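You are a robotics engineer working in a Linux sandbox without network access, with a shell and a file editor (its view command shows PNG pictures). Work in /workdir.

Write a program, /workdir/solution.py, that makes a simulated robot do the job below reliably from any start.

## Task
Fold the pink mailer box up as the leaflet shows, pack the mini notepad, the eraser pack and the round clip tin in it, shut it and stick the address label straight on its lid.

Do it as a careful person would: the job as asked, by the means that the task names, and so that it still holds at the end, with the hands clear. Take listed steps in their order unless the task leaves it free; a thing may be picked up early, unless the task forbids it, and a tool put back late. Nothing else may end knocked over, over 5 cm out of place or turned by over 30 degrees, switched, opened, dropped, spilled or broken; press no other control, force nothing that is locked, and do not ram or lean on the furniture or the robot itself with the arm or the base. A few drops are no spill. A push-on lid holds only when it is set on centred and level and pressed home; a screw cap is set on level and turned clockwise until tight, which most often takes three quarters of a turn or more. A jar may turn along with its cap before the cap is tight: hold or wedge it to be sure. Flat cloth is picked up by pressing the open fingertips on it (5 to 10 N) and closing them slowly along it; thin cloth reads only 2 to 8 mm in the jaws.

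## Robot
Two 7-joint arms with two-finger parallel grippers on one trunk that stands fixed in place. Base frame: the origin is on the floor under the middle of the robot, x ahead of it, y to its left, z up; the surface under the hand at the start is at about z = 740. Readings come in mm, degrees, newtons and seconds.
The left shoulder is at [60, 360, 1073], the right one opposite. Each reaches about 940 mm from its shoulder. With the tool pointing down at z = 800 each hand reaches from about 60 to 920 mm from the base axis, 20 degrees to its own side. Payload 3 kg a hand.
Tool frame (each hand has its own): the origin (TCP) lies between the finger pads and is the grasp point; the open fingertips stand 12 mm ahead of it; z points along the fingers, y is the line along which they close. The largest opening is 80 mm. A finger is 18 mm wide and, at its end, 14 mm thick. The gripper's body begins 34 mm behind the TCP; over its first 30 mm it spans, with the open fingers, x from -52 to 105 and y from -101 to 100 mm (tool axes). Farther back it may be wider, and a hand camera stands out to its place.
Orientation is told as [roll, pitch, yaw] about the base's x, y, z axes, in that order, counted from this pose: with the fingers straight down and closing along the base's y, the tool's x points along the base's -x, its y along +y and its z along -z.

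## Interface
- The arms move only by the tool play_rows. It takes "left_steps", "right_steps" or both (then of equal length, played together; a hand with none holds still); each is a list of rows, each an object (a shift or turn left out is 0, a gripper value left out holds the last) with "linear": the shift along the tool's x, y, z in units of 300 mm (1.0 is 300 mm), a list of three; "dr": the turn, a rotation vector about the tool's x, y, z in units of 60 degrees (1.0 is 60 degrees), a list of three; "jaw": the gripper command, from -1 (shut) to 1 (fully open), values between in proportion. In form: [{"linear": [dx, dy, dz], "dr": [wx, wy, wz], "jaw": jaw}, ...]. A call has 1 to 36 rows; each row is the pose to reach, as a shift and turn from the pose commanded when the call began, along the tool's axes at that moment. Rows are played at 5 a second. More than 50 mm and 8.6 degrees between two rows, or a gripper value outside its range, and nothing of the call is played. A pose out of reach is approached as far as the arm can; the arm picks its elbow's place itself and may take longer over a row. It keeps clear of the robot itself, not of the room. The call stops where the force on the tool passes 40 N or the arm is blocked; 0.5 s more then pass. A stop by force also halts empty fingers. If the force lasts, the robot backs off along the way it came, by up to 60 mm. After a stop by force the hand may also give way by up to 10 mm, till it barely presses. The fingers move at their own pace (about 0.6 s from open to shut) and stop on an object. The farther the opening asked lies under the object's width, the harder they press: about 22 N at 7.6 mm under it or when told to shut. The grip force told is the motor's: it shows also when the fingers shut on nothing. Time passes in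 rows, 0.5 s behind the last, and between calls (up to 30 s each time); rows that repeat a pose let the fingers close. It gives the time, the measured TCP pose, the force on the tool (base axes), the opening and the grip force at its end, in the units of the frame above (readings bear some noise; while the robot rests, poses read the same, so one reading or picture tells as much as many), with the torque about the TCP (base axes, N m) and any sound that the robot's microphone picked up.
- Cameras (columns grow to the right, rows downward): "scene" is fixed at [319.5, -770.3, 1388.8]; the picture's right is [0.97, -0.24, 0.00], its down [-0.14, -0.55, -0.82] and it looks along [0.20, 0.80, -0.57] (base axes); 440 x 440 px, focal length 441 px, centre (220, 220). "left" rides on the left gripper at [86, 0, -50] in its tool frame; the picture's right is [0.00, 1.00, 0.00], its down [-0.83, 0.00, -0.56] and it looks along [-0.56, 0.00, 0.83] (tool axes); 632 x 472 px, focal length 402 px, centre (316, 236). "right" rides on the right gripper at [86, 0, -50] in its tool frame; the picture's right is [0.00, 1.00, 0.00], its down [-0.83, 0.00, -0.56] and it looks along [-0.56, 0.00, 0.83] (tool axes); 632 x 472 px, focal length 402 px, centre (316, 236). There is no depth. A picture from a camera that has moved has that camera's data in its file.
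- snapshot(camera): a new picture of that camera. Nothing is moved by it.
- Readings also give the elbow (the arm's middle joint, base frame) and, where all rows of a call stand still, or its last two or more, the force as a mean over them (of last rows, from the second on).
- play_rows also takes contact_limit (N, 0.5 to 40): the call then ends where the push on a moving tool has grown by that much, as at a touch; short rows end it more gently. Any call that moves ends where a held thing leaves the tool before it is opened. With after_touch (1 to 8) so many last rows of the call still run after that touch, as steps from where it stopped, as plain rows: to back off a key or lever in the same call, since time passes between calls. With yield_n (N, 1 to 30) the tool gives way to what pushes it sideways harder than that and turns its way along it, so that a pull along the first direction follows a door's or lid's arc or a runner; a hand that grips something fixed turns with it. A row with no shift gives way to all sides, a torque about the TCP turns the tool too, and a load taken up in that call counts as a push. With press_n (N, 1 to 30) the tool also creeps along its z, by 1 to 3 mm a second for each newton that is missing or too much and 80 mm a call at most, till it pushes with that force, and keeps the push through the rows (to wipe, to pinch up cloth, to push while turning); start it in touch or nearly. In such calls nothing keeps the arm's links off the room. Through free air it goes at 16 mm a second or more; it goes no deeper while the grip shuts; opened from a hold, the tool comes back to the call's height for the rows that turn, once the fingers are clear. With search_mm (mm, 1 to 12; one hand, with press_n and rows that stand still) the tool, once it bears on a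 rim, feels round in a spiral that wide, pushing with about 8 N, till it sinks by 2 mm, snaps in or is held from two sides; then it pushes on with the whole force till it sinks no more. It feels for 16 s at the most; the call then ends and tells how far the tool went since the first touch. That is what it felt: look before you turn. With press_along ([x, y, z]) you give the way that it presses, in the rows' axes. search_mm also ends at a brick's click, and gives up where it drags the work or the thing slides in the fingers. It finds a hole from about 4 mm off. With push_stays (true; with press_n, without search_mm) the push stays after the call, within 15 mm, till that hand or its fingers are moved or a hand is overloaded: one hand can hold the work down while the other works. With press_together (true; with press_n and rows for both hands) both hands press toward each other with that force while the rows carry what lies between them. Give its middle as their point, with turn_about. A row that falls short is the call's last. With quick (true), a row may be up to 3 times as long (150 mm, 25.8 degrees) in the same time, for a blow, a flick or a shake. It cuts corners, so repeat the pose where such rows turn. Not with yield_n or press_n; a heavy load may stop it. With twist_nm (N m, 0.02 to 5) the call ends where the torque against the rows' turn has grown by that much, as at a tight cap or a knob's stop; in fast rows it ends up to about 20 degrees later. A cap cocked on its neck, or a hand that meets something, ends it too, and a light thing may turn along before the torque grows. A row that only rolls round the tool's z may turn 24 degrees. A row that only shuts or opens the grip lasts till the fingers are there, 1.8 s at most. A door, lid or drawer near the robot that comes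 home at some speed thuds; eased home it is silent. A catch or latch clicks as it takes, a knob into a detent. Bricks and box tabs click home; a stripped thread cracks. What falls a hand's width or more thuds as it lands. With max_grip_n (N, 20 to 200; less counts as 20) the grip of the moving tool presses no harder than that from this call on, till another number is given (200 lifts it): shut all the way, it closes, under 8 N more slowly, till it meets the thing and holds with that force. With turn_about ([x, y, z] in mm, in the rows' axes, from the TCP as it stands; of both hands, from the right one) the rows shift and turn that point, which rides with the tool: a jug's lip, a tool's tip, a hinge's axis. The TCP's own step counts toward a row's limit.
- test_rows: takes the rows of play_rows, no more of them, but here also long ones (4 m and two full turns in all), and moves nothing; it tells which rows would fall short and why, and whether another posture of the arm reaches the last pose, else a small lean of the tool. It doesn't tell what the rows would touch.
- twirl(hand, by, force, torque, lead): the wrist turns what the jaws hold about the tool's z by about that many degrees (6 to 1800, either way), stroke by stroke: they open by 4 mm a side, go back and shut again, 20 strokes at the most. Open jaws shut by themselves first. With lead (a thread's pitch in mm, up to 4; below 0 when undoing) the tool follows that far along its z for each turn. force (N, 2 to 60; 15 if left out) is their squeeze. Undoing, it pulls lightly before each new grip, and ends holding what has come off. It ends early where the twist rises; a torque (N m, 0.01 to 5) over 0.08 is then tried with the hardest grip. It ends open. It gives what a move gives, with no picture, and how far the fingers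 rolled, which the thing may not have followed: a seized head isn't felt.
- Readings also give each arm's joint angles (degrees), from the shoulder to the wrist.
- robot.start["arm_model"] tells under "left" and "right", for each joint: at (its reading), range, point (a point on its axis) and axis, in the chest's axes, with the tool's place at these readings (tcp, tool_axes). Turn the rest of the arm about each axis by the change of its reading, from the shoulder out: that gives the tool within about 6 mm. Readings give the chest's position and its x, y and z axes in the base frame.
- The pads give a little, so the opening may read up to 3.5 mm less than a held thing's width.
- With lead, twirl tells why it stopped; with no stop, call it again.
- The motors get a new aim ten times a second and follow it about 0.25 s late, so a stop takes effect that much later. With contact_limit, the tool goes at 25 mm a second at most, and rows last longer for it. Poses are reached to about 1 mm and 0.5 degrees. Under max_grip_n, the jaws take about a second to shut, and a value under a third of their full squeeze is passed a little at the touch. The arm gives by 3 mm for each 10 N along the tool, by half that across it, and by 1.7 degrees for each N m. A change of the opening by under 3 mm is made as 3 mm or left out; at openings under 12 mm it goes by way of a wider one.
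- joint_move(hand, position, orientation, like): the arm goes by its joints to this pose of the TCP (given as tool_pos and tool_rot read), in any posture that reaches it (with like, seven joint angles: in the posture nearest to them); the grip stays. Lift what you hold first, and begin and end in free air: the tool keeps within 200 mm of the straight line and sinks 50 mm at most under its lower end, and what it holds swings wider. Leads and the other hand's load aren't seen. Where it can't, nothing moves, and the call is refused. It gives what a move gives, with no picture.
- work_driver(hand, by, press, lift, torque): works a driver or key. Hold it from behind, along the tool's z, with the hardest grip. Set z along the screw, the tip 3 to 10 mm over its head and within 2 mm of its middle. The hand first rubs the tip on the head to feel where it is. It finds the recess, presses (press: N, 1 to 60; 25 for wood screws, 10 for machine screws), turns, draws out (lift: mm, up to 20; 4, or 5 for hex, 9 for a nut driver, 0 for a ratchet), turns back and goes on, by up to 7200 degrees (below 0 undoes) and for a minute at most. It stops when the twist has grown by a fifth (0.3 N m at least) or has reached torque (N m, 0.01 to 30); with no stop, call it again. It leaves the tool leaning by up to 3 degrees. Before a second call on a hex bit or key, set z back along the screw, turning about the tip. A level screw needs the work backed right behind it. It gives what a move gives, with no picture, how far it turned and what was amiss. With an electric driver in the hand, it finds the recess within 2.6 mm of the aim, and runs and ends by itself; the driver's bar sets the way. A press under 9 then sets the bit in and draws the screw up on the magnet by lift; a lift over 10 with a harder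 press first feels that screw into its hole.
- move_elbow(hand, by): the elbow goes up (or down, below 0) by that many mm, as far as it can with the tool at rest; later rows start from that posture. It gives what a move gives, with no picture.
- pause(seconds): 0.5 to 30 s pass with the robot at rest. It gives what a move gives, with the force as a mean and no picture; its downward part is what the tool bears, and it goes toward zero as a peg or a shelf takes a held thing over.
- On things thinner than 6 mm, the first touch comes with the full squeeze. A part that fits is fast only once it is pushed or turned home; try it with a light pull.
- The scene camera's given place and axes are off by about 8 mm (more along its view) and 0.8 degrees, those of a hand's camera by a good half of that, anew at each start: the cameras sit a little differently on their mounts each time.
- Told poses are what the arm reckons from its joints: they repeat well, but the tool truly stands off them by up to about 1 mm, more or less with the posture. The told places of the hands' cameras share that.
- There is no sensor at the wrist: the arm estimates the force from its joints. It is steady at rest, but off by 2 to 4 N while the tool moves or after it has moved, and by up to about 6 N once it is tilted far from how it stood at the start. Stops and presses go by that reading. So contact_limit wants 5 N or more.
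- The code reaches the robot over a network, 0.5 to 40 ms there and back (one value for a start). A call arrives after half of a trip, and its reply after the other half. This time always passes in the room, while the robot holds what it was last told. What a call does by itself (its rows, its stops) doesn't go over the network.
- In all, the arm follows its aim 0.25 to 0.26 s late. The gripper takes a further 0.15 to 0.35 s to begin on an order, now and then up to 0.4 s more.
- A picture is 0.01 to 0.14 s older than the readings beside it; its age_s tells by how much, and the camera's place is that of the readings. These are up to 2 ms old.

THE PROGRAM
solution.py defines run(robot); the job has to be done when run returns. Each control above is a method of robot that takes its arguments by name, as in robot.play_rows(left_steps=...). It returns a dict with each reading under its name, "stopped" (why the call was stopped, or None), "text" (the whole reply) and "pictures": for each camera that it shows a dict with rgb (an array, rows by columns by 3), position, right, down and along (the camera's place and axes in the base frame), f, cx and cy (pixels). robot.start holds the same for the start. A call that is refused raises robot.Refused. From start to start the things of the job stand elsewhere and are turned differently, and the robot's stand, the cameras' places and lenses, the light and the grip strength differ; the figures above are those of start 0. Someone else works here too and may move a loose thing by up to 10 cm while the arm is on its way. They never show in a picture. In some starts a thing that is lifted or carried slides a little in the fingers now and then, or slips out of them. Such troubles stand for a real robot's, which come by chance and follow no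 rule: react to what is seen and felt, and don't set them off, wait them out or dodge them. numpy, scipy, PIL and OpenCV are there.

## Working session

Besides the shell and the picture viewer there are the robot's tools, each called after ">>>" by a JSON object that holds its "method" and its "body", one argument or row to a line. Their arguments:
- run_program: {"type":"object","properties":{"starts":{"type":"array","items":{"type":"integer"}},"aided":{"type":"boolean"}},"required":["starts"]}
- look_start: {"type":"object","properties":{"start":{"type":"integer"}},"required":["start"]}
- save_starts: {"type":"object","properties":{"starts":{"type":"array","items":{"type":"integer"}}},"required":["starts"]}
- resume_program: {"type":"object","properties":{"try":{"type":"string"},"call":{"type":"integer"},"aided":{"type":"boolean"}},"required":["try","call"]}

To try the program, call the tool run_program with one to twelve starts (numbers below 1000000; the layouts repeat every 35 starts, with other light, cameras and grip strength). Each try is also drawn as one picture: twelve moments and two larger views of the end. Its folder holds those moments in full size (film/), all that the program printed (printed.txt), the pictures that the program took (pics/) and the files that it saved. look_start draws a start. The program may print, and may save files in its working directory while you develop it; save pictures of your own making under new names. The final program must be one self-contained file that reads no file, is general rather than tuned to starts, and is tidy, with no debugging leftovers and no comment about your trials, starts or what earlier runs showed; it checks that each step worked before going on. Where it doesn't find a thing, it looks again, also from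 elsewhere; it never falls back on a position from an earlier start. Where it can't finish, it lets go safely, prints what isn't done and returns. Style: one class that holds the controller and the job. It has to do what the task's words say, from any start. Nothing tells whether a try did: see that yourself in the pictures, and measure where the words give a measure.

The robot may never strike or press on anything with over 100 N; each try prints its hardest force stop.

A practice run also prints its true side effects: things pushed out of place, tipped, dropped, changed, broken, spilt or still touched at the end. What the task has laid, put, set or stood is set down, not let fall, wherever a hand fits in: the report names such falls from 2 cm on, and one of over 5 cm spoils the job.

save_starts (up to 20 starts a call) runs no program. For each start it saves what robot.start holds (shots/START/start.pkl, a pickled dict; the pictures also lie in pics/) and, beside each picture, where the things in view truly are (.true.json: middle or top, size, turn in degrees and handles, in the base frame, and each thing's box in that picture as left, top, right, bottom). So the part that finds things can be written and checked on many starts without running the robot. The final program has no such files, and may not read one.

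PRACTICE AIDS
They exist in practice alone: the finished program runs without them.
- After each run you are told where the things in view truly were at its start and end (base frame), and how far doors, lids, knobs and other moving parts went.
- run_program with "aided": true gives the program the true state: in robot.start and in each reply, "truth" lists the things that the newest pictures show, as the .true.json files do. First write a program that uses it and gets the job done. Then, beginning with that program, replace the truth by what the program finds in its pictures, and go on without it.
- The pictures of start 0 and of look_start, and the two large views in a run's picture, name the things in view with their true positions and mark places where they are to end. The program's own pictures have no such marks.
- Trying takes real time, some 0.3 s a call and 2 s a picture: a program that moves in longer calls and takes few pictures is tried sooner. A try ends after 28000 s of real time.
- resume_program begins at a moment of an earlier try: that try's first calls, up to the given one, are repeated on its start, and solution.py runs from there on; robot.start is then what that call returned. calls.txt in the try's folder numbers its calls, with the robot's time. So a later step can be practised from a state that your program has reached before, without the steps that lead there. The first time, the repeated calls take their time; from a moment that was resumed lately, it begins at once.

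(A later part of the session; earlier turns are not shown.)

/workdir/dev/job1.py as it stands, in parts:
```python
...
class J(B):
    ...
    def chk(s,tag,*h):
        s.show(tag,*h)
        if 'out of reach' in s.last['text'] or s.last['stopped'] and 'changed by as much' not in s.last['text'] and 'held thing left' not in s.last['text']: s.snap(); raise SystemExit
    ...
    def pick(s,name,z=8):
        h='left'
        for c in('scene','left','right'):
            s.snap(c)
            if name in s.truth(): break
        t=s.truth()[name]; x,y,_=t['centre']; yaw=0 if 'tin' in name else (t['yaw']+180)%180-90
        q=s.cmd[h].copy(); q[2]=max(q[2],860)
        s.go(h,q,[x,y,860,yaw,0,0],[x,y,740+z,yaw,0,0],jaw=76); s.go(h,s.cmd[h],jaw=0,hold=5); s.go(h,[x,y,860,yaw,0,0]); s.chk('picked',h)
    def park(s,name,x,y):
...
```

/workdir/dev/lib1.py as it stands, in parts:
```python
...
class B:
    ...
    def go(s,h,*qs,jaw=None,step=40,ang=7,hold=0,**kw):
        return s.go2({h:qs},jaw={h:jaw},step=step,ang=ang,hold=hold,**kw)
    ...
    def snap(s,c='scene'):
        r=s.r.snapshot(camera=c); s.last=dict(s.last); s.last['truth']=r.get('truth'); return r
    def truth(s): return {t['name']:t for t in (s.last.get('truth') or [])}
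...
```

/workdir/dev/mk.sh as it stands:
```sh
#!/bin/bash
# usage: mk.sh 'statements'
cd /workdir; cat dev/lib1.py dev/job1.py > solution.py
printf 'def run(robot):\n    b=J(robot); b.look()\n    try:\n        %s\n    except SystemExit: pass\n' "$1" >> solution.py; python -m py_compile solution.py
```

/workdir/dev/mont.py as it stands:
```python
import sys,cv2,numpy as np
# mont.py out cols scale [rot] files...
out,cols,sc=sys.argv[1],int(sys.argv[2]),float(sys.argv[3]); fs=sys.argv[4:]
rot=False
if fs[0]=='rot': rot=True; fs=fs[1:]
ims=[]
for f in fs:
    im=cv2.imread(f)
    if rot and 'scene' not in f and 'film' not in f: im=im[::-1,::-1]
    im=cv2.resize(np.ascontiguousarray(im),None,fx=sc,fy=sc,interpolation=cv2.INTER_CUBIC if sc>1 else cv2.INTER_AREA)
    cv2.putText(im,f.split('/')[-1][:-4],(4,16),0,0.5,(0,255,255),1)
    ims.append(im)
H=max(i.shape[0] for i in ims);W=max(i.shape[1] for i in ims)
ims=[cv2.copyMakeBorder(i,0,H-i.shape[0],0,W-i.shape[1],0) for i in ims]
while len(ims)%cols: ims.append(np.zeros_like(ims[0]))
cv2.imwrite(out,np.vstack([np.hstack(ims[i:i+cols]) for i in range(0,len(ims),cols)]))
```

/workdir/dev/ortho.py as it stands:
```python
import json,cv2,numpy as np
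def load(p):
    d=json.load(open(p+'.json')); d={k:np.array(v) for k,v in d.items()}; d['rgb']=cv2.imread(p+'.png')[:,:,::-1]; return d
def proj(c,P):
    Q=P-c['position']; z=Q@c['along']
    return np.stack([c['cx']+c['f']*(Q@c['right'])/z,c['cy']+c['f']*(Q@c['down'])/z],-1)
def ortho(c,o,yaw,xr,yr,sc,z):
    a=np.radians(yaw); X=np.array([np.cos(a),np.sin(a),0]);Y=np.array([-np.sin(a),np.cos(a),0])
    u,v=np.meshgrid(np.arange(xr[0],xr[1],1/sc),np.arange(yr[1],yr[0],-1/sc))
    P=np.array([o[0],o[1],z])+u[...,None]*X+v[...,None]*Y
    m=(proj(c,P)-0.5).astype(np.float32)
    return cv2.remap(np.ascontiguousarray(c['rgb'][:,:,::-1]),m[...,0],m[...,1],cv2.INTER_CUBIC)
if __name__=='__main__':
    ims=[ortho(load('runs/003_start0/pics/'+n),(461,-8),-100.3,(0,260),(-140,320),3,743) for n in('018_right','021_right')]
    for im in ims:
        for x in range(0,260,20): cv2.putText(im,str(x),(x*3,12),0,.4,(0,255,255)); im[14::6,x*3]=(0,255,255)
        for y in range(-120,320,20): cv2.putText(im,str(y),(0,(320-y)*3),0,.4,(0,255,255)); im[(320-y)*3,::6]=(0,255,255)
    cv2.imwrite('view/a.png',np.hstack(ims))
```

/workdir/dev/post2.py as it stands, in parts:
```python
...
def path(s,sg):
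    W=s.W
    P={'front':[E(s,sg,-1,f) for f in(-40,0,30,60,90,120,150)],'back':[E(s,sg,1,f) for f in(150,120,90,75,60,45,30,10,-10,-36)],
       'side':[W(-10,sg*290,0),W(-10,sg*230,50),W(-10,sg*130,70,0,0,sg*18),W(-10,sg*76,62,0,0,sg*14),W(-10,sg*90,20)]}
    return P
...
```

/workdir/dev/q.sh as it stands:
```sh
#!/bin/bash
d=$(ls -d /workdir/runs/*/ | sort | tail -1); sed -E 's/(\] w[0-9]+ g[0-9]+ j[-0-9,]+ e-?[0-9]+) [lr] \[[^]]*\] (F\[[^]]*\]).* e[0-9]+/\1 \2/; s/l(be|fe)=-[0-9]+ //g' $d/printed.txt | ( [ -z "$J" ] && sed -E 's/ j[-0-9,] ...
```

>>> {"method": "resume_program", "body": {
  "try": "063_start0",
  "call": 243,
  "aided": true
}}

```text
start 0: the program ran to its end; ended at 524 s after 86 calls; force stops 1, the hardest at 40 N; side effects: none; picture: runs/064_start0/film.png
truly, at the start (base frame, mm): pink mailer box middle [461.0, -8.0, 741.0], turned -100.0 degrees; mini notepad middle [459.0, 330.0, 748.0], turned -101.0 degrees; pink mailer box inside top [464.0, -9.0, 743.0], turned -100.0 degrees; eraser pack middle [623.0, 186.0, 748.0], turned -102.0 degrees; round clip tin middle [407.0, 236.0, 748.0], turned 23.0 degrees; address label middle [624.0, -355.0, 815.0], turned -104.0 degrees; pink mailer box right lid wing middle [619.0, -146.0, 741.0], turned to 0.0 degrees (shut 90.0, open 0.0); pink mailer box right back ear middle [528.0, -137.0, 741.0], turned to 0.0 degrees (shut 90.0, open 0.0); pink mailer box lid middle [638.0, -40.0, 741.0], turned to -0.0 degrees (shut 90.0, open 0.0); pink mailer box right outer wall middle [438.0, -134.0, 741.0], turned to -0.0 degrees (shut 90.0, open 0.0); pink mailer box back wall middle [550.0, -24.0, 741.0], turned to -0.0 degrees (shut 90.0, open 0.0); pink mailer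 box right wall top middle [431.0, -171.0, 741.0], turned to 0.0 degrees (shut 90.0, open 0.0); label feeder middle [666.0, -365.0, 777.0], turned -104.0 degrees; pink mailer box right inner wall middle [424.0, -208.0, 741.0], turned to 0.0 degrees (shut 90.0, open 0.0); pink mailer box tuck flap middle [722.0, -56.0, 741.0], turned to -0.0 degrees (shut 90.0, open 0.0); pink mailer box right front ear middle [352.0, -105.0, 741.0], turned to -0.0 degrees (shut 90.0, open 0.0)
truly, at the end (base frame, mm): pink mailer box middle [441.0, -12.0, 741.0], turned -101.0 degrees; pink mailer box inside top [445.0, -13.0, 743.0], turned -101.0 degrees; eraser pack middle [623.0, 186.0, 748.0], turned -102.0 degrees; round clip tin middle [700.0, 299.0, 748.0], turned 25.0 degrees; address label middle [624.0, -355.0, 815.0], turned -104.0 degrees; pink mailer box left lid wing middle [517.0, 82.0, 865.0], turned to -1.2 degrees (shut 90.0, open 0.0); pink mailer box lid middle [495.0, -23.0, 865.0], turned to 3.7 degrees (shut 90.0, open 0.0); pink mailer box left front ear middle [429.0, 84.0, 774.0], turned to 85.3 degrees (shut 90.0, open 0.0); pink mailer box left back ear middle [490.0, 71.0, 775.0], turned to 87.4 degrees (shut 90.0, open 0.0); pink mailer box tuck flap middle [491.0, -22.0, 951.0], turned to 0.4 degrees (shut 90.0, open 0.0); pink mailer box right lid wing middle [473.0, -128.0, 865.0], turned to 0.1 degrees (shut 90.0, open 0.0); pink mailer box right wall top middle [423.0, -100.0, 811.0], turned to 86.4 degrees (shut 90.0, open 0.0); pink mailer box front wall middle [386.0, -1.0, 776.0], turned to 91.1 degrees (shut 90.0, open 0.0); pink mailer box left outer wall middle [466.0, 114.0, 742.0], turned to 0.0 degrees (shut 90.0, open 0.0); pink mailer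 box back wall middle [497.0, -23.0, 776.0], turned to 88.9 degrees (shut 90.0, open 0.0); pink mailer box right outer wall middle [422.0, -103.0, 776.0], turned to 89.6 degrees (shut 90.0, open 0.0)
truly, parts that move: pink mailer box right lid wing turns from 90 (shut) to 0 (open) degrees: 0 at the start, 0 to 0.1 on the way, 0.1 at the end; pink mailer box right back ear turns from 90 (shut) to 0 (open) degrees: 0 at the start, 0 to 89.5 on the way, 89.5 at the end; pink mailer box lid turns from 90 (shut) to 0 (open) degrees: -0 at the start, -0 to 4.1 on the way, 3.7 at the end; pink mailer box right outer wall turns from 90 (shut) to 0 (open) degrees: -0 at the start, -0 to 90.4 on the way, 89.6 at the end; pink mailer box back wall turns from 90 (shut) to 0 (open) degrees: -0 at the start, -0 to 88.9 on the way, 88.9 at the end; pink mailer box right wall top turns from 90 (shut) to 0 (open) degrees: 0 at the start, 0 to 89 on the way, 86.4 at the end; pink mailer box right inner wall turns from 90 (shut) to 0 (open) degrees: 0 at the start, 0 to 99.7 on the way, 93 at the end; pink mailer box tuck flap turns from 90 (shut) to 0 (open) degrees: -0 at the start, -0 to 1 on the way, 0.4 at the end
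0
484.7 shut l [-10.7 89 30 -0 -0 0] F[-0.9 1.1 -1.3] w3 g23 j-69,-64,111,132,83,57,-26 e446 bw=89 fw=89 lfe=89 ld=4 rfe=90 riw=93 row=90 rwt=86 box[442 -11.0 742],-12,0
489.1 j12 l [-10.4 89 20.8 -0 -0 0] F[-2.1 1.2 -1.3] w12 g0 j-70,-64,112,132,84,57,-26 e441 bw=89 fw=89 lfe=85 ld=4 rfe=90 riw=93 row=90 rwt=86 box[442 -11.0 741],-12,0
490.4 j12 l [-10.5 89 17.1 -0 -0 0] F[-2.0 1.1 -1.2] w12 g0 j-70,-65,113,132,84,57,-26 e439 bw=89 fw=89 lfe=85 ld=4 rfe=90 riw=93 row=90 rwt=86 box[442 -11.0 741],-12,0
491.8 j12 l [-9.9 89 16.3 -0 -0 0] F[-1.0 0.7 3.0] w12 g0 j-70,-65,113,132,84,57,-26 e439 bw=89 fw=90 lfe=85 ld=4 rfe=90 riw=93 row=90 rwt=86 box[442 -11.0 741],-12,0
497.8 j7 l [-10.5 89 21.1 -0 -0.3 0] F[-1.0 0.4 -0] w7 g0 j-70,-64,112,132,84,57,-26 e442 bw=89 fw=90 lfe=86 ld=4 rfe=90 riw=93 row=90 rwt=86 box[441 -11.0 741],-12,0
499.2 j7 l [-10.7 89 17.0 -0 -0 0] F[-0.3 0.5 -0.3] w8 g0 j-70,-64,113,132,84,56,-26 e440 bw=89 fw=90 lfe=86 ld=4 rfe=90 riw=93 row=90 rwt=86 box[441 -11.0 741],-12,0
500.6 j7 l [-10.0 89 16.4 -0 -0 0] F[0.4 -0 3.6] w7 g0 j-70,-64,113,132,84,56,-26 e440 bw=89 fw=91 lfe=86 ld=4 rfe=90 riw=93 row=90 rwt=86 box[441 -11.0 741],-12,0
506.2 j7 l [-10.4 89 21.3 -0 -0.3 0] F[-0.9 1.4 0] w7 g0 j-70,-64,113,132,84,56,-26 e443 bw=89 fw=91 lfe=86 ld=4 rfe=90 riw=93 row=90 rwt=86 box[441 -11.0 741],-12,0
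507.6 j7 l [-10.3 89 17.2 -0 -0.3 0] F[0.6 1.7 -0.5] w7 g0 j-70,-64,113,132,84,56,-26 e441 bw=89 fw=91 lfe=86 ld=4 rfe=90 riw=93 row=90 rwt=86 box[441 -11.0 741],-12,0
509.0 j7 l [-9.9 89 16.0 -0 -0 0] F[1.1 2.2 3.1] w7 g0 j-71,-64,113,132,84,56,-26 e441 bw=89 fw=91 lfe=86 ld=4 rfe=90 riw=93 row=90 rwt=86 box[441 -11.0 741],-12,0
514.6 j6 l [-10.5 90 20.9 -0 -0.3 0] F[1.4 0.9 -2.7] w7 g0 j-70,-65,112,132,84,57,-26 e440 bw=89 fw=91 lfe=85 ld=4 rfe=90 riw=93 row=90 rwt=86 box[441 -12.0 741],-12,0
516.0 j6 l [-10.3 90 17.1 -0 -0.3 0] F[0.7 0.4 -3.0] w7 g0 j-70,-65,113,132,84,57,-26 e438 bw=89 fw=91 lfe=85 ld=4 rfe=90 riw=93 row=90 rwt=86 box[441 -12.0 741],-12,0
517.4 j6 l [-9.7 90 16.0 -0 -0 0] F[0.7 0.9 2.0] w8 g0 j-70,-65,113,132,84,57,-26 e438 bw=89 fw=91 lfe=85 ld=4 rfe=90 riw=93 row=90 rwt=86 box[441 -12.0 741],-12,0
520.9 open l [-10.1 89 30 -0 -0.3 0] F[-0.6 1.8 -3.2] w23 g0 j-69,-64,111,132,83,57,-26 e446 bw=89 fw=91 lbe=87 lfe=85 ld=4 rfe=90 row=90 rwt=86 box[441 -12.0 741],-11,0
523.6 up l [-11.2 83 130 -0 -0.3 0] F[-0 0.6 -2.3] w40 g0 j-60,-58,96,135,70,64,-20 e491 bw=89 fw=91 lbe=87 lfe=85 ld=4 row=90 rwt=86 box[441 -12.0 741],-11,0
```

```bash
cd /workdir; dev/q.sh 1 20 175 | sed -E 's/r(fe|iw|ow|wt|be)=[0-9]+ //g'; python dev/mont.py view/a.png 3 1 runs/064_start0/film/0[2-7]*.png
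```

```text
424.7 picked l [-96 235 120 11.0 -0 -0] F[1.3 1.6 -4.0] w47 g22 bw=89 fw=89 lfe=85 ld=4 box[445 -10.0 742],-11,0
431.6 parked l [191 352 121 11.0 -0 -0] F[-0 0.8 -1.9] w72 g0 bw=89 fw=89 lbe=88 lfe=85 ld=4 box[445 -10.0 741],-11,0
   | stopped in row 11 (left hand): the force on the tool passed its limit at 40 N (the readings are from after the stop); the commanded pose is now the measured one
438.3 picked l [-51 336 120 0 -0 -0] F[0 0.4 -2.4] w0 g16 bw=89 fw=89 lbe=88 lfe=85 ld=4 box[444 -10.0 741],-11,0
444.4 parked l [97 365 120 0 -0 -0] F[0 0.5 -2.7] w72 g0 bw=89 fw=89 lbe=88 lfe=85 ld=4 box[445 -10.0 741],-11,0
447.3 swing left 33>61 [-77 -65 92 143 76 69 -47] [-77 -61 92 142 73 66 -46]
448.6 down l [-10.4 291 8.4 0 0 -0.9] F[-1.3 0 -0.3] w62 g0 F[-2.8 1.9 1.3] bw=89 fw=89 ld=4 box[445 -10.0 741],-10,0
455.4 edge l [-9.8 275 1.1 0 0 -0.9] F[0.5 1.1 -1.4] w62 g0 F[-2.6 2.7 0.4] bw=89 fw=89 ld=4 box[444 -17.0 742],-10,0
456.6 press l [-10.4 271 1.0 0 0 -1.0] F[0.8 1.0 -1.5] w62 g0 F[-2.3 1.8 1.2] bw=89 fw=89 ld=4 box[443 -20.0 741],-10,0
[-9.8 -0.3]
459.7 27 l [-10.1 261 31 -0 -0 -0] F[-0.5 1.9 -1.2] w62 g0 F[-2.8 1.6 2.1] bw=89 fw=89 ld=4 box[444 -21.0 741],-10,0
461.9 45 l [-9.9 249 45 -0 -0 -0] F[-0.4 2.0 -2.8] w62 g0 F[-2.3 2.1 1.3] bw=89 fw=89 ld=4 box[444 -20.0 741],-10,0
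463.9 68 l [-10.3 229 54 -0 -0 -0] F[-0.3 0.4 -1.5] w62 g0 F[-2.1 2.5 0.7] bw=89 fw=89 ld=4 box[444 -20.0 741],-10,0
466.1 90 l [-10.0 203 56 -0.3 -0 -0] F[-1.4 1.0 -1.0] w62 g0 F[-2.3 2.4 1.0] bw=89 fw=89 lbe=88 box[444 -20.0 741],-10,0
467.8 a25 l [-10.2 197 79 -0.3 0 7.7] F[-0 1.2 -1.0] w62 g0 F[-2.1 1.8 1.0] bw=89 fw=89 box[444 -20.0 741],-10,0
470.4 a65 l [-10.2 132 88 -0 0 17.6] F[-1.2 0 -2.2] w62 g0 F[-2.3 2.2 1.4] lbe=88 lfe=85 box[444 -20.0 741],-10,0
472.4 a90 l [-10.3 92 72 -0 0 17.6] F[-0.8 1.4 -1.6] w62 g0 F[-2.7 3.0 1.9] fw=89 lbe=88 lfe=85 box[444 -20.0 741],-10,0
474.8 190 l [-11.0 76 62 -0 -0 13.8] F[0.3 1.6 -1.2] w48 g0 F[-2.5 1.9 2.2] fw=89 lbe=88 lfe=85 box[444 -20.0 741],-10,0
479.5 225 l [-10.7 73 31 -0 -0.3 0] F[-1.0 0.9 -1.3] w44 g0 F[-1.4 1.1 -1.6] bw=89 fw=89 lbe=88 lfe=85 ld=4 box[444 -20.0 741],-10,0
482.6 j18 l [-10.0 86 31 -0 -0.3 0] F[-0.7 1.0 -0.9] w18 g0 F[-1.4 1.0 -1.6] bw=89 fw=89 lfe=85 ld=4 box[444 -20.0 741],-10,0
```

```bash
cd /workdir; python - <<'E'
import json
d=json.load(open('shots/0/pics/000_scene.true.json'))
L=d if isinstance(d,list) else [v for v in d.values() if isinstance(v,list)][0]
for t in L:
    if 'now' not in t: print({k:v for k,v in t.items() if k!='box'})
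E
sed -i "s/yaw=0 if 'tin' in name else (t\['yaw'\]+180)%180-90/yaw=0 if 'tin' in name else (t['yaw']+(0 if t['size'][0]>t['size'][1] else 90)+100)%180-100/" dev/job1.py
```

```text
{'name': 'pink mailer box', 'centre': [461.0, -8.0, 741.0], 'size': [186.0, 113.0, 3.0], 'yaw': -100.0, 'tilt': 0, 'foot_top_z': [740.0, 743.0]}
{'name': 'mini notepad', 'centre': [459.0, 330.0, 748.0], 'size': [50.0, 72.0, 16.0], 'yaw': -101.0, 'tilt': 0, 'foot_top_z': [740.0, 756.0]}
{'name': 'pink mailer box inside', 'top': [464.0, -9.0, 743.0], 'size': [142.0, 86.0], 'yaw': -100.0}
{'name': 'eraser pack', 'centre': [623.0, 186.0, 748.0], 'size': [42.0, 62.0, 16.0], 'yaw': -102.0, 'tilt': 0, 'foot_top_z': [740.0, 756.0]}
{'name': 'round clip tin', 'centre': [407.0, 236.0, 748.0], 'size': [49.0, 49.0, 16.0], 'yaw': 23.0, 'tilt': 0, 'foot_top_z': [740.0, 756.0]}
{'name': 'address label', 'centre': [624.0, -355.0, 815.0], 'size': [64.0, 80.0, 0.0], 'yaw': -104.0, 'tilt': 0, 'foot_top_z': [815.0, 816.0]}
{'name': 'label feeder', 'centre': [666.0, -365.0, 777.0], 'size': [120.0, 118.0, 75.0], 'yaw': -104.0, 'tilt': 0, 'foot_top_z': [740.0, 815.0]}
```

```bash
cd /workdir; ls runs/064_start0/film; python - <<'E'
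import pickle
L=pickle.load(open('runs/064_start0/log.pkl','rb'))
for l in L[:12]: print(l['t'],l['left_tool_pos'],l['left_tool_rot'],l['left_wrist_force'],l['left_width'],l['right_wrist_force'],l['stopped'])
E
python dev/mont.py view/a.png 2 1 runs/064_start0/film/0[1-2]*.png
```

```text
00_345s.png
01_363s.png
02_387s.png
03_407s.png
04_418s.png
05_418s.png
06_432s.png
07_455s.png
08_479s.png
09_506s.png
10_524s.png
11_524s.png
421.4 [396.3, 239.0, 760.8] [0.0, -0.1, 0.0] [0.6, 1.3, -1.2] 75.9 [-0.7, 0.3, 24.0] None
423.6 [396.1, 239.0, 760.6] [0.0, -0.2, 0.0] [0.0, 1.0, -1.3] 47.2 [-0.1, 0.0, 24.0] None
424.7 [395.2, 238.7, 871.9] [0.0, -0.1, 0.0] [1.6, 1.3, -4.0] 47.2 [-0.8, 0.6, 23.7] None
427.4 [700.8, 298.9, 773.1] [0.0, -0.3, 0.0] [-0.2, 0.3, -2.1] 47.2 [-1.4, 0.7, 24.3] None
428.6 [699.9, 298.9, 761.3] [0.0, -0.2, 0.0] [-0.5, 1.1, -2.5] 47.2 [-0.8, 0.5, 24.4] None
430.3 [700.3, 299.0, 760.8] [0.0, -0.2, 0.0] [-0.5, 0.4, -2.4] 72.1 [-0.7, 0.4, 24.4] None
431.6 [699.9, 299.5, 872.6] [0.0, -0.2, 0.0] [0.0, 0.8, -1.9] 72.1 [-0.9, 0.3, 24.3] None
434.6 [460.8, 330.2, 768.2] [-0.2, 0.0, -11.0] [0.1, 0.4, -1.5] 76.3 [-2.2, 2.0, 2.1] stopped in row 11 (left hand): the force on the tool passed its limit at 40 N (the readings are from after the stop); the commanded pose is now the measured one
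436.9 [460.9, 330.1, 768.2] [-0.2, -0.1, -11.0] [0.1, 0.6, -1.4] 0.0 [-2.1, 1.4, 0.9] None
438.3 [458.6, 329.5, 872.0] [0.1, -0.1, -11.0] [0.3, 0.3, -2.4] 0.0 [-1.1, 3.0, 1.1] None
440.2 [610.6, 330.2, 771.6] [0.1, 0.0, -11.0] [0.5, -0.2, 0.1] 0.0 [-1.4, 2.4, 2.2] None
441.4 [610.4, 330.3, 760.2] [0.2, -0.1, -11.0] [-0.3, 0.5, -1.3] 0.0 [-1.1, 2.7, 1.3] None
```

View /workdir/view/a.png

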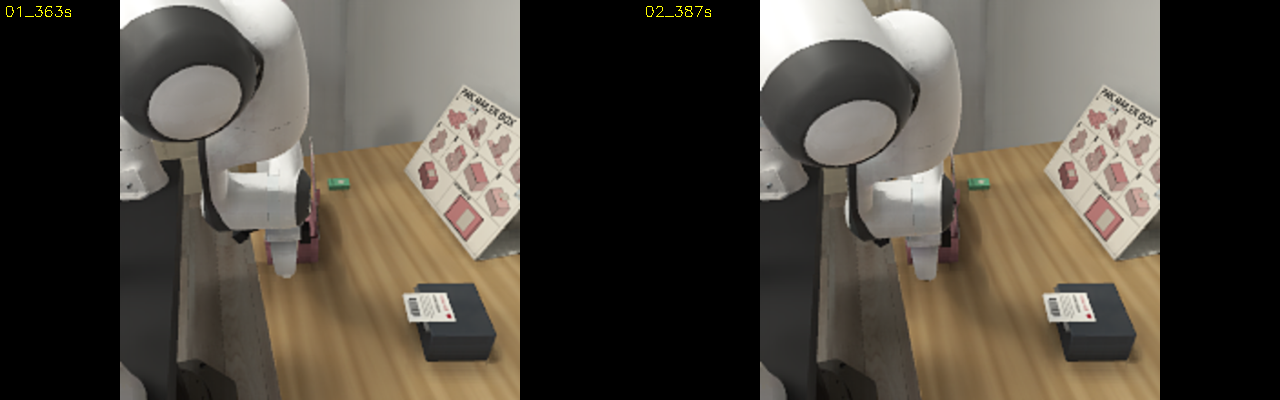

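```bash
cd /workdir; ls runs/064_start0/pics | head -12; python - <<'E'
import sys; sys.path.insert(0,'dev')
from ortho import *
c=load('shots/0/pics/000_left')
im=ortho(c,(459,330),-90,(-80,80),(-80,80),2,756)
cv2.imwrite('view/a.png',np.hstack([im,cv2.resize(cv2.imread('runs/064_start0/film/06_432s.png'),None,fx=.8,fy=.8)[:320]]))
E
```

```text
299_scene.json
299_scene.png
300_scene.json
300_scene.png
301_scene.json
301_scene.png
309_scene.json
309_scene.png
326_left.json
326_left.png
328_left.json
328_left.png
```

View /workdir/view/a.png

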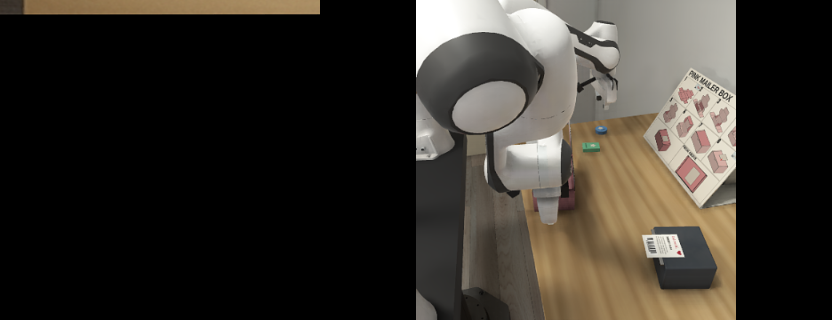

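```bash
cd /workdir; python - <<'E'
import sys; sys.path.insert(0,'dev')
from ortho import *
c=load('shots/0/pics/000_scene')
im=[ortho(c,p,-90,(-80,80),(-80,80),2,756) for p in((459,330),(623,186))]
cv2.imwrite('view/a.png',np.hstack(im))
E
grep -n "" runs/064_start0/calls.txt | sed -n '243,256p' | tr '\n' ' '
```

```text
243:243 418.4 s snapshot 244:244 418.5 s snapshot 245:245 418.5 s snapshot 246:246 421.4 s play_rows 247:247 423.6 s play_rows 248:248 424.7 s play_rows 249:249 427.4 s play_rows 250:250 428.6 s play_rows 251:251 430.3 s play_rows 252:252 431.6 s play_rows 253:253 431.6 s snapshot 254:254 434.6 s play_rows 255:255 436.9 s play_rows 256:256 438.3 s play_rows 
```

View /workdir/view/a.png

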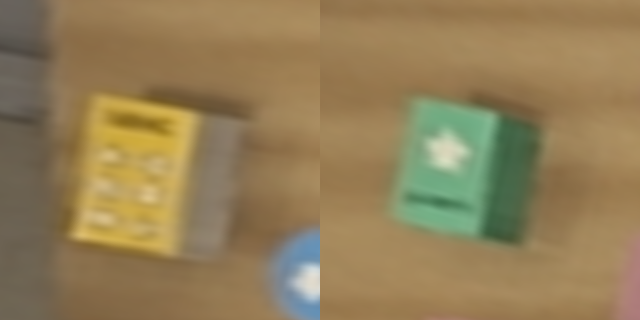

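```bash
cd /workdir; python - <<'E'
s=open('dev/job1.py').read()
s=s.replace("s.go(h,q,[x,y,860,yaw,0,0],[x,y,740+z,yaw,0,0],jaw=76);","s.go(h,q,[x,y,860,yaw,0,0],[x,y,785,yaw,0,0],jaw=76); s.snap(h); print(s.truth().get(name)); s.go(h,[x,y,740+z,yaw,0,0],step=12); s.chk('at',h);")
open('dev/job1.py','w').write(s)
E
dev/mk.sh "b.park('mini notepad',610,330); b.go('left',b.W(-10,280,130)); b.swing('left',65); b.side(1)"
```

```text
(no output)
```

>>> {"method": "resume_program", "body": {
  "try": "064_start0",
  "call": 253,
  "aided": true
}}

```text
start 0: the program crashed; ended at 432 s after 4 calls; force stops 0; side effects: order box right roll is still touched; picture: runs/065_start0/film.png
truly, at the start (base frame, mm): pink mailer box middle [461.0, -8.0, 741.0], turned -100.0 degrees; mini notepad middle [459.0, 330.0, 748.0], turned -101.0 degrees; pink mailer box inside top [464.0, -9.0, 743.0], turned -100.0 degrees; eraser pack middle [623.0, 186.0, 748.0], turned -102.0 degrees; round clip tin middle [407.0, 236.0, 748.0], turned 23.0 degrees; address label middle [624.0, -355.0, 815.0], turned -104.0 degrees; pink mailer box right lid wing middle [619.0, -146.0, 741.0], turned to 0.0 degrees (shut 90.0, open 0.0); pink mailer box right back ear middle [528.0, -137.0, 741.0], turned to 0.0 degrees (shut 90.0, open 0.0); pink mailer box lid middle [638.0, -40.0, 741.0], turned to -0.0 degrees (shut 90.0, open 0.0); pink mailer box right outer wall middle [438.0, -134.0, 741.0], turned to -0.0 degrees (shut 90.0, open 0.0); pink mailer box back wall middle [550.0, -24.0, 741.0], turned to -0.0 degrees (shut 90.0, open 0.0); pink mailer box right wall top middle [431.0, -171.0, 741.0], turned to 0.0 degrees (shut 90.0, open 0.0); label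 feeder middle [666.0, -365.0, 777.0], turned -104.0 degrees; pink mailer box right inner wall middle [424.0, -208.0, 741.0], turned to 0.0 degrees (shut 90.0, open 0.0); pink mailer box tuck flap middle [722.0, -56.0, 741.0], turned to -0.0 degrees (shut 90.0, open 0.0); pink mailer box right front ear middle [352.0, -105.0, 741.0], turned to -0.0 degrees (shut 90.0, open 0.0)
truly, at the end (base frame, mm): pink mailer box middle [445.0, -10.0, 742.0], turned -101.0 degrees; eraser pack middle [623.0, 186.0, 748.0], turned -102.0 degrees; round clip tin middle [700.0, 299.0, 748.0], turned 25.0 degrees; address label middle [624.0, -355.0, 815.0], turned -104.0 degrees; pink mailer box right outer wall middle [427.0, -102.0, 776.0], turned to 90.3 degrees (shut 90.0, open 0.0); pink mailer box right inner wall middle [428.0, -95.0, 777.0], turned to 91.3 degrees (shut 90.0, open 0.0); pink mailer box right front ear middle [396.0, -93.0, 775.0], turned to 90.0 degrees (shut 90.0, open 0.0); pink mailer box right wall top middle [428.0, -98.0, 811.0], turned to 89.0 degrees (shut 90.0, open 0.0); pink mailer box right lid wing middle [479.0, -127.0, 865.0], turned to 0.1 degrees (shut 90.0, open 0.0); pink mailer box front wall middle [388.0, 0.0, 776.0], turned to 89.0 degrees (shut 90.0, open 0.0); pink mailer box back wall middle [501.0, -21.0, 776.0], turned to 88.7 degrees (shut 90.0, open 0.0); pink mailer box lid middle [499.0, -21.0, 865.0], turned to 3.6 degrees (shut 90.0, open 0.0); pink mailer box tuck flap middle [496.0, -20.0, 951.0], turned to 0.4 degrees (shut 90.0, open 0.0); label feeder middle [666.0, -365.0, 777.0], turned -104.0 degrees; leaflet middle [932.0, 1.0, 873.0], turned -92.0 degrees
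truly, parts that move: pink mailer box right lid wing turns from 90 (shut) to 0 (open) degrees: 0 at the start, 0 to 0.1 on the way, 0.1 at the end; pink mailer box right back ear turns from 90 (shut) to 0 (open) degrees: 0 at the start, 0 to 0 on the way, 0 at the end; pink mailer box lid turns from 90 (shut) to 0 (open) degrees: -0 at the start, -0 to 3.6 on the way, 3.6 at the end; pink mailer box right outer wall turns from 90 (shut) to 0 (open) degrees: -0 at the start, -0 to 90.3 on the way, 90.3 at the end; pink mailer box back wall turns from 90 (shut) to 0 (open) degrees: -0 at the start, -0 to 88.7 on the way, 88.7 at the end; pink mailer box right wall top turns from 90 (shut) to 0 (open) degrees: 0 at the start, 0 to 89 on the way, 89 at the end; pink mailer box right inner wall turns from 90 (shut) to 0 (open) degrees: 0 at the start, 0 to 91.4 on the way, 91.3 at the end; pink mailer box tuck flap turns from 90 (shut) to 0 (open) degrees: -0 at the start, -0 to 0.4 on the way, 0.4 at the end
Traceback (most recent call last):
  File "solution.py", line 327, in run
    b.park('mini notepad',610,330); b.go('left',b.W(-10,280,130)); b.swing('left',65); b.side(1)
    ~~~~~~^^^^^^^^^^^^^^^^^^^^^^^^
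  File "solution.py", line 322, in park
    h='left'; s.pick(name); yaw=s.cmd[h][3]
              ~~~~~~^^^^^^
  File "solution.py", line 318, in pick
    t=s.truth()[name]; x,y,_=t['centre']; yaw=0 if 'tin' in name else (t['yaw']+(0 if t['size'][0]>t['size'][1] else 90)+100)%180-100
      ~~~~~~~~~^^^^^^
KeyError: 'mini notepad'
```

```bash
cd /workdir; dev/mk.sh "b.go('left',[480,330,900,0,0,0]); b.park('mini notepad',610,330); b.go('left',b.W(-10,280,130)); b.swing('left',65); b.side(1)"
```

```text
(no output)
```

>>> {"method": "resume_program", "body": {
  "try": "064_start0",
  "call": 253,
  "aided": true
}}

```text
start 0: the program ran to its end; ended at 524 s after 82 calls; force stops 1, the hardest at 40 N; side effects: none; picture: runs/066_start0/film.png
truly, at the start (base frame, mm): pink mailer box middle [461.0, -8.0, 741.0], turned -100.0 degrees; mini notepad middle [459.0, 330.0, 748.0], turned -101.0 degrees; pink mailer box inside top [464.0, -9.0, 743.0], turned -100.0 degrees; eraser pack middle [623.0, 186.0, 748.0], turned -102.0 degrees; round clip tin middle [407.0, 236.0, 748.0], turned 23.0 degrees; address label middle [624.0, -355.0, 815.0], turned -104.0 degrees; pink mailer box right lid wing middle [619.0, -146.0, 741.0], turned to 0.0 degrees (shut 90.0, open 0.0); pink mailer box right back ear middle [528.0, -137.0, 741.0], turned to 0.0 degrees (shut 90.0, open 0.0); pink mailer box lid middle [638.0, -40.0, 741.0], turned to -0.0 degrees (shut 90.0, open 0.0); pink mailer box right outer wall middle [438.0, -134.0, 741.0], turned to -0.0 degrees (shut 90.0, open 0.0); pink mailer box back wall middle [550.0, -24.0, 741.0], turned to -0.0 degrees (shut 90.0, open 0.0); pink mailer box right wall top middle [431.0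, -171.0, 741.0], turned to 0.0 degrees (shut 90.0, open 0.0); label feeder middle [666.0, -365.0, 777.0], turned -104.0 degrees; pink mailer box right inner wall middle [424.0, -208.0, 741.0], turned to 0.0 degrees (shut 90.0, open 0.0); pink mailer box tuck flap middle [722.0, -56.0, 741.0], turned to -0.0 degrees (shut 90.0, open 0.0); pink mailer box right front ear middle [352.0, -105.0, 741.0], turned to -0.0 degrees (shut 90.0, open 0.0)
truly, at the end (base frame, mm): pink mailer box middle [436.0, -13.0, 741.0], turned -105.0 degrees; pink mailer box inside top [440.0, -14.0, 743.0], turned -105.0 degrees; eraser pack middle [623.0, 186.0, 748.0], turned -102.0 degrees; round clip tin middle [700.0, 299.0, 748.0], turned 25.0 degrees; address label middle [624.0, -355.0, 815.0], turned -104.0 degrees; pink mailer box left lid wing middle [518.0, 77.0, 865.0], turned to -1.3 degrees (shut 90.0, open 0.0); pink mailer box lid middle [490.0, -27.0, 865.0], turned to 3.7 degrees (shut 90.0, open 0.0); pink mailer box left front ear middle [430.0, 85.0, 774.0], turned to 83.8 degrees (shut 90.0, open 0.0); pink mailer box left back ear middle [490.0, 67.0, 775.0], turned to 87.4 degrees (shut 90.0, open 0.0); pink mailer box right lid wing middle [462.0, -131.0, 865.0], turned to 0.1 degrees (shut 90.0, open 0.0); pink mailer box tuck flap middle [486.0, -26.0, 951.0], turned to 0.4 degrees (shut 90.0, open 0.0); pink mailer box right wall top middle [413.0, -100.0, 811.0], turned to 86.4 degrees (shut 90.0, open 0.0); pink mailer box front wall middle [382.0, 2.0, 776.0], turned to 91.1 degrees (shut 90.0, open 0.0); pink mailer box left outer wall middle [469.0, 111.0, 742.0], turned to 0.0 degrees (shut 90.0, open 0.0); pink mailer box back wall middle [491.0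, -27.0, 776.0], turned to 88.9 degrees (shut 90.0, open 0.0); pink mailer box right outer wall middle [412.0, -103.0, 776.0], turned to 89.6 degrees (shut 90.0, open 0.0)
truly, parts that move: pink mailer box right lid wing turns from 90 (shut) to 0 (open) degrees: 0 at the start, 0 to 0.1 on the way, 0.1 at the end; pink mailer box right back ear turns from 90 (shut) to 0 (open) degrees: 0 at the start, 0 to 89.5 on the way, 89.5 at the end; pink mailer box lid turns from 90 (shut) to 0 (open) degrees: -0 at the start, -0 to 3.7 on the way, 3.7 at the end; pink mailer box right outer wall turns from 90 (shut) to 0 (open) degrees: -0 at the start, -0 to 90.3 on the way, 89.6 at the end; pink mailer box back wall turns from 90 (shut) to 0 (open) degrees: -0 at the start, -0 to 88.9 on the way, 88.9 at the end; pink mailer box right wall top turns from 90 (shut) to 0 (open) degrees: 0 at the start, 0 to 89.1 on the way, 86.4 at the end; pink mailer box right inner wall turns from 90 (shut) to 0 (open) degrees: 0 at the start, 0 to 93 on the way, 93 at the end; pink mailer box tuck flap turns from 90 (shut) to 0 (open) degrees: -0 at the start, -0 to 0.4 on the way, 0.4 at the end
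0.0 741],-10,0
485.6 shut l [-9.5 90 30 0.3 -0 0] F[-0.5 1.1 -1.6] w3 g22 j-69,-64,111,132,83,57,-25 e446 bw=89 fw=89 lbe=87 lfe=86 ld=4 riw=93 row=90 rwt=86 box[437 -12.0 742],-15,0
489.7 j12 l [-9.6 90 21.0 0.3 -0 0] F[-1.1 1.1 -1.2] w12 g0 j-70,-64,112,132,84,57,-26 e442 bw=89 fw=89 lfe=85 ld=4 rfe=90 riw=93 row=90 rwt=86 box[436 -13.0 741],-15,0
491.1 j12 l [-9.7 90 17.1 0.3 -0 0] F[-0 0 -0] w12 g0 j-70,-65,113,132,84,57,-26 e440 bw=89 fw=89 lfe=85 ld=4 rfe=90 riw=93 row=90 rwt=86 box[436 -13.0 741],-15,0
492.4 j12 l [-9.2 90 16.2 0.3 -0 0] F[0.6 -0 3.5] w12 g0 j-71,-65,113,131,84,57,-26 e439 bw=89 fw=90 lfe=85 ld=4 rfe=90 riw=93 row=90 rwt=86 box[436 -13.0 741],-15,0
498.5 j7 l [-9.3 89 21.2 0.3 -0 0] F[-1.6 0 -0.5] w7 g0 j-70,-64,113,132,84,57,-26 e443 bw=89 fw=90 lfe=85 ld=4 rfe=90 riw=93 row=90 rwt=86 box[436 -13.0 741],-15,0
499.9 j7 l [-9.7 89 16.8 0.3 -0 0] F[-0 0.8 -1.3] w7 g0 j-70,-64,113,132,84,56,-26 e440 bw=89 fw=90 lfe=85 ld=4 rfe=90 riw=93 row=90 rwt=86 box[436 -13.0 741],-15,0
501.2 j7 l [-9.2 89 16.0 0.3 -0 0] F[0.5 0.7 3.1] w7 g0 j-71,-64,113,131,84,56,-26 e440 bw=89 fw=90 lfe=85 ld=4 rfe=90 riw=93 row=90 rwt=86 box[436 -13.0 741],-15,0
506.9 j7 l [-9.6 89 21.3 0.3 -0 0] F[-0.8 1.1 -0.3] w7 g0 j-70,-65,112,132,84,57,-26 e440 bw=89 fw=90 lfe=85 ld=4 rfe=90 riw=93 row=90 rwt=86 box[436 -13.0 741],-15,0
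508.2 j7 l [-9.5 89 17.2 0.3 -0 0] F[-0.6 1.3 -1.2] w7 g0 j-70,-65,113,132,85,57,-26 e438 bw=89 fw=90 lfe=85 ld=4 rfe=90 riw=93 row=90 rwt=86 box[436 -13.0 741],-15,0
509.6 j7 l [-8.9 89 16.0 0.3 -0 0] F[-0 1.2 2.6] w7 g0 j-70,-65,113,131,85,57,-26 e437 bw=89 fw=91 lfe=84 ld=4 rfe=90 riw=93 row=90 rwt=86 box[436 -13.0 741],-15,0
515.2 j6 l [-9.5 89 21.0 0.3 -0 0] F[0 1.2 -2.6] w7 g0 j-70,-64,112,132,84,57,-26 e441 bw=89 fw=91 lfe=84 ld=4 rfe=90 riw=93 row=90 rwt=86 box[436 -13.0 741],-15,0
516.6 j6 l [-9.5 89 17.1 0.3 -0 0] F[-0.5 1.9 -2.3] w7 g0 j-70,-65,113,132,84,57,-26 e439 bw=89 fw=91 lfe=84 ld=4 rfe=90 riw=93 row=90 rwt=86 box[436 -13.0 741],-15,0
518.0 j6 l [-9.0 89 15.6 0.3 -0 0] F[0.8 1.2 2.6] w7 g0 j-71,-65,113,131,84,57,-26 e438 bw=89 fw=91 lfe=84 ld=4 rfe=90 riw=93 row=90 rwt=86 box[436 -13.0 741],-15,0
521.7 open l [-9.6 90 31 0.3 -0 0] F[-0.3 1.5 -3.2] w24 g0 j-69,-64,111,132,83,57,-25 e447 bw=89 fw=91 lbe=87 lfe=84 ld=4 riw=93 row=90 rwt=86 box[436 -13.0 741],-15,0
524.4 up l [-10.0 84 130 0.3 -0.3 0] F[-1.9 0.7 -2.7] w40 g0 j-61,-59,96,135,70,64,-20 e490 bw=89 fw=91 lbe=87 lfe=84 ld=4 row=90 rwt=86 box[436 -13.0 741],-15,0
```

```bash
cd /workdir; J=1 dev/q.sh 1 7 260; ls runs/066_start0/pics | head -8 | tr '\n' ' '; python dev/mont.py view/a.png 2 .8 $(ls runs/066_start0/pics/*left.png | head -2)
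```

```text
{'name': 'mini notepad', 'centre': [441.0, 293.0, 748.0], 'size': [50.0, 72.0, 16.0], 'yaw': -97.0, 'tilt': 0, 'foot_top_z': [740.0, 756.0]}
436.4 at l [-51 336 14.8 -0 0 1.4] F[-3.5 0 21.2] w76 g0 j-106,-40,124,146,78,35,-61 e544 bw=89 fw=89 ld=4 rfe=90 riw=91 row=90 rwt=89 box[445 -10.0 742],-11,0
   | stopped in row 1 (left hand): the force on the tool passed its limit at 40 N (the readings are from after the stop); the commanded pose is now the measured one
439.1 picked l [-51 337 119 -0 -0.3 0] F[0 1.0 -1.7] w0 g0 j-80,-32,92,152,56,41,-46 e598 bw=89 fw=89 ld=4 rfe=90 riw=92 row=90 rwt=88 box[445 -11.0 741],-11,0
445.6 parked l [97 365 119 -0 -0.3 -0] F[-0.4 -0.3 -1.9] w72 g0 j-112,-43,113,124,54,51,-43 e541 bw=89 fw=89 ld=4 rfe=90 riw=92 row=90 rwt=88 box[445 -10.0 741],-11,0
448.4 swing left 34>61 [-77 -65 92 143 76 69 -48] [-77 -61 92 143 73 66 -46]
449.8 down l [-9.6 292 8.8 0 0 -1.0] F[0.3 0.6 -0.5] w62 g0 j-89,-67,112,138,89,57,-53 e430 F[-1.6 2.6 1.5] bw=89 fw=89 ld=4 rfe=90 riw=92 row=90 rwt=87 box[445 -10.0 741],-10,0
312_scene.json 312_scene.png 313_scene.json 313_scene.png 315_scene.json 315_scene.png 316_left.json 316_left.png 
```

View /workdir/view/a.png

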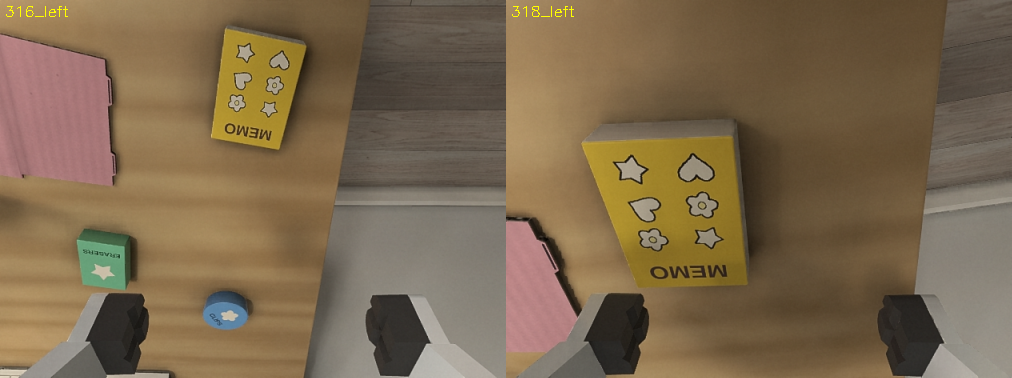

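```bash
cd /workdir; python - <<'E'
s=open('dev/job1.py').read()
i=s.index("        t=s.truth()[name]; x,y,_"); j=s.index("s.go(h,[x,y,740+z,yaw,0,0],step=12)")
s=s[:i]+'''        q=s.cmd[h].copy(); q[2]=max(q[2],860); s.go(h,q,jaw=76)
        for k,zz in enumerate((860,785,785)):
            t=s.truth()[name]; x,y,_=t['centre']; yaw=0 if 'tin' in name else (t['yaw']+190)%180-100
            s.go(h,[x,y,zz,yaw,0,0]); s.snap(h)
        '''+s[j:]
open('dev/job1.py','w').write(s)
E
dev/mk.sh "b.go('left',[480,330,900,0,0,0]); b.park('mini notepad',610,330); b.go('left',b.W(-10,280,130)); b.swing('left',65); b.side(1)"
```

```text
(no output)
```

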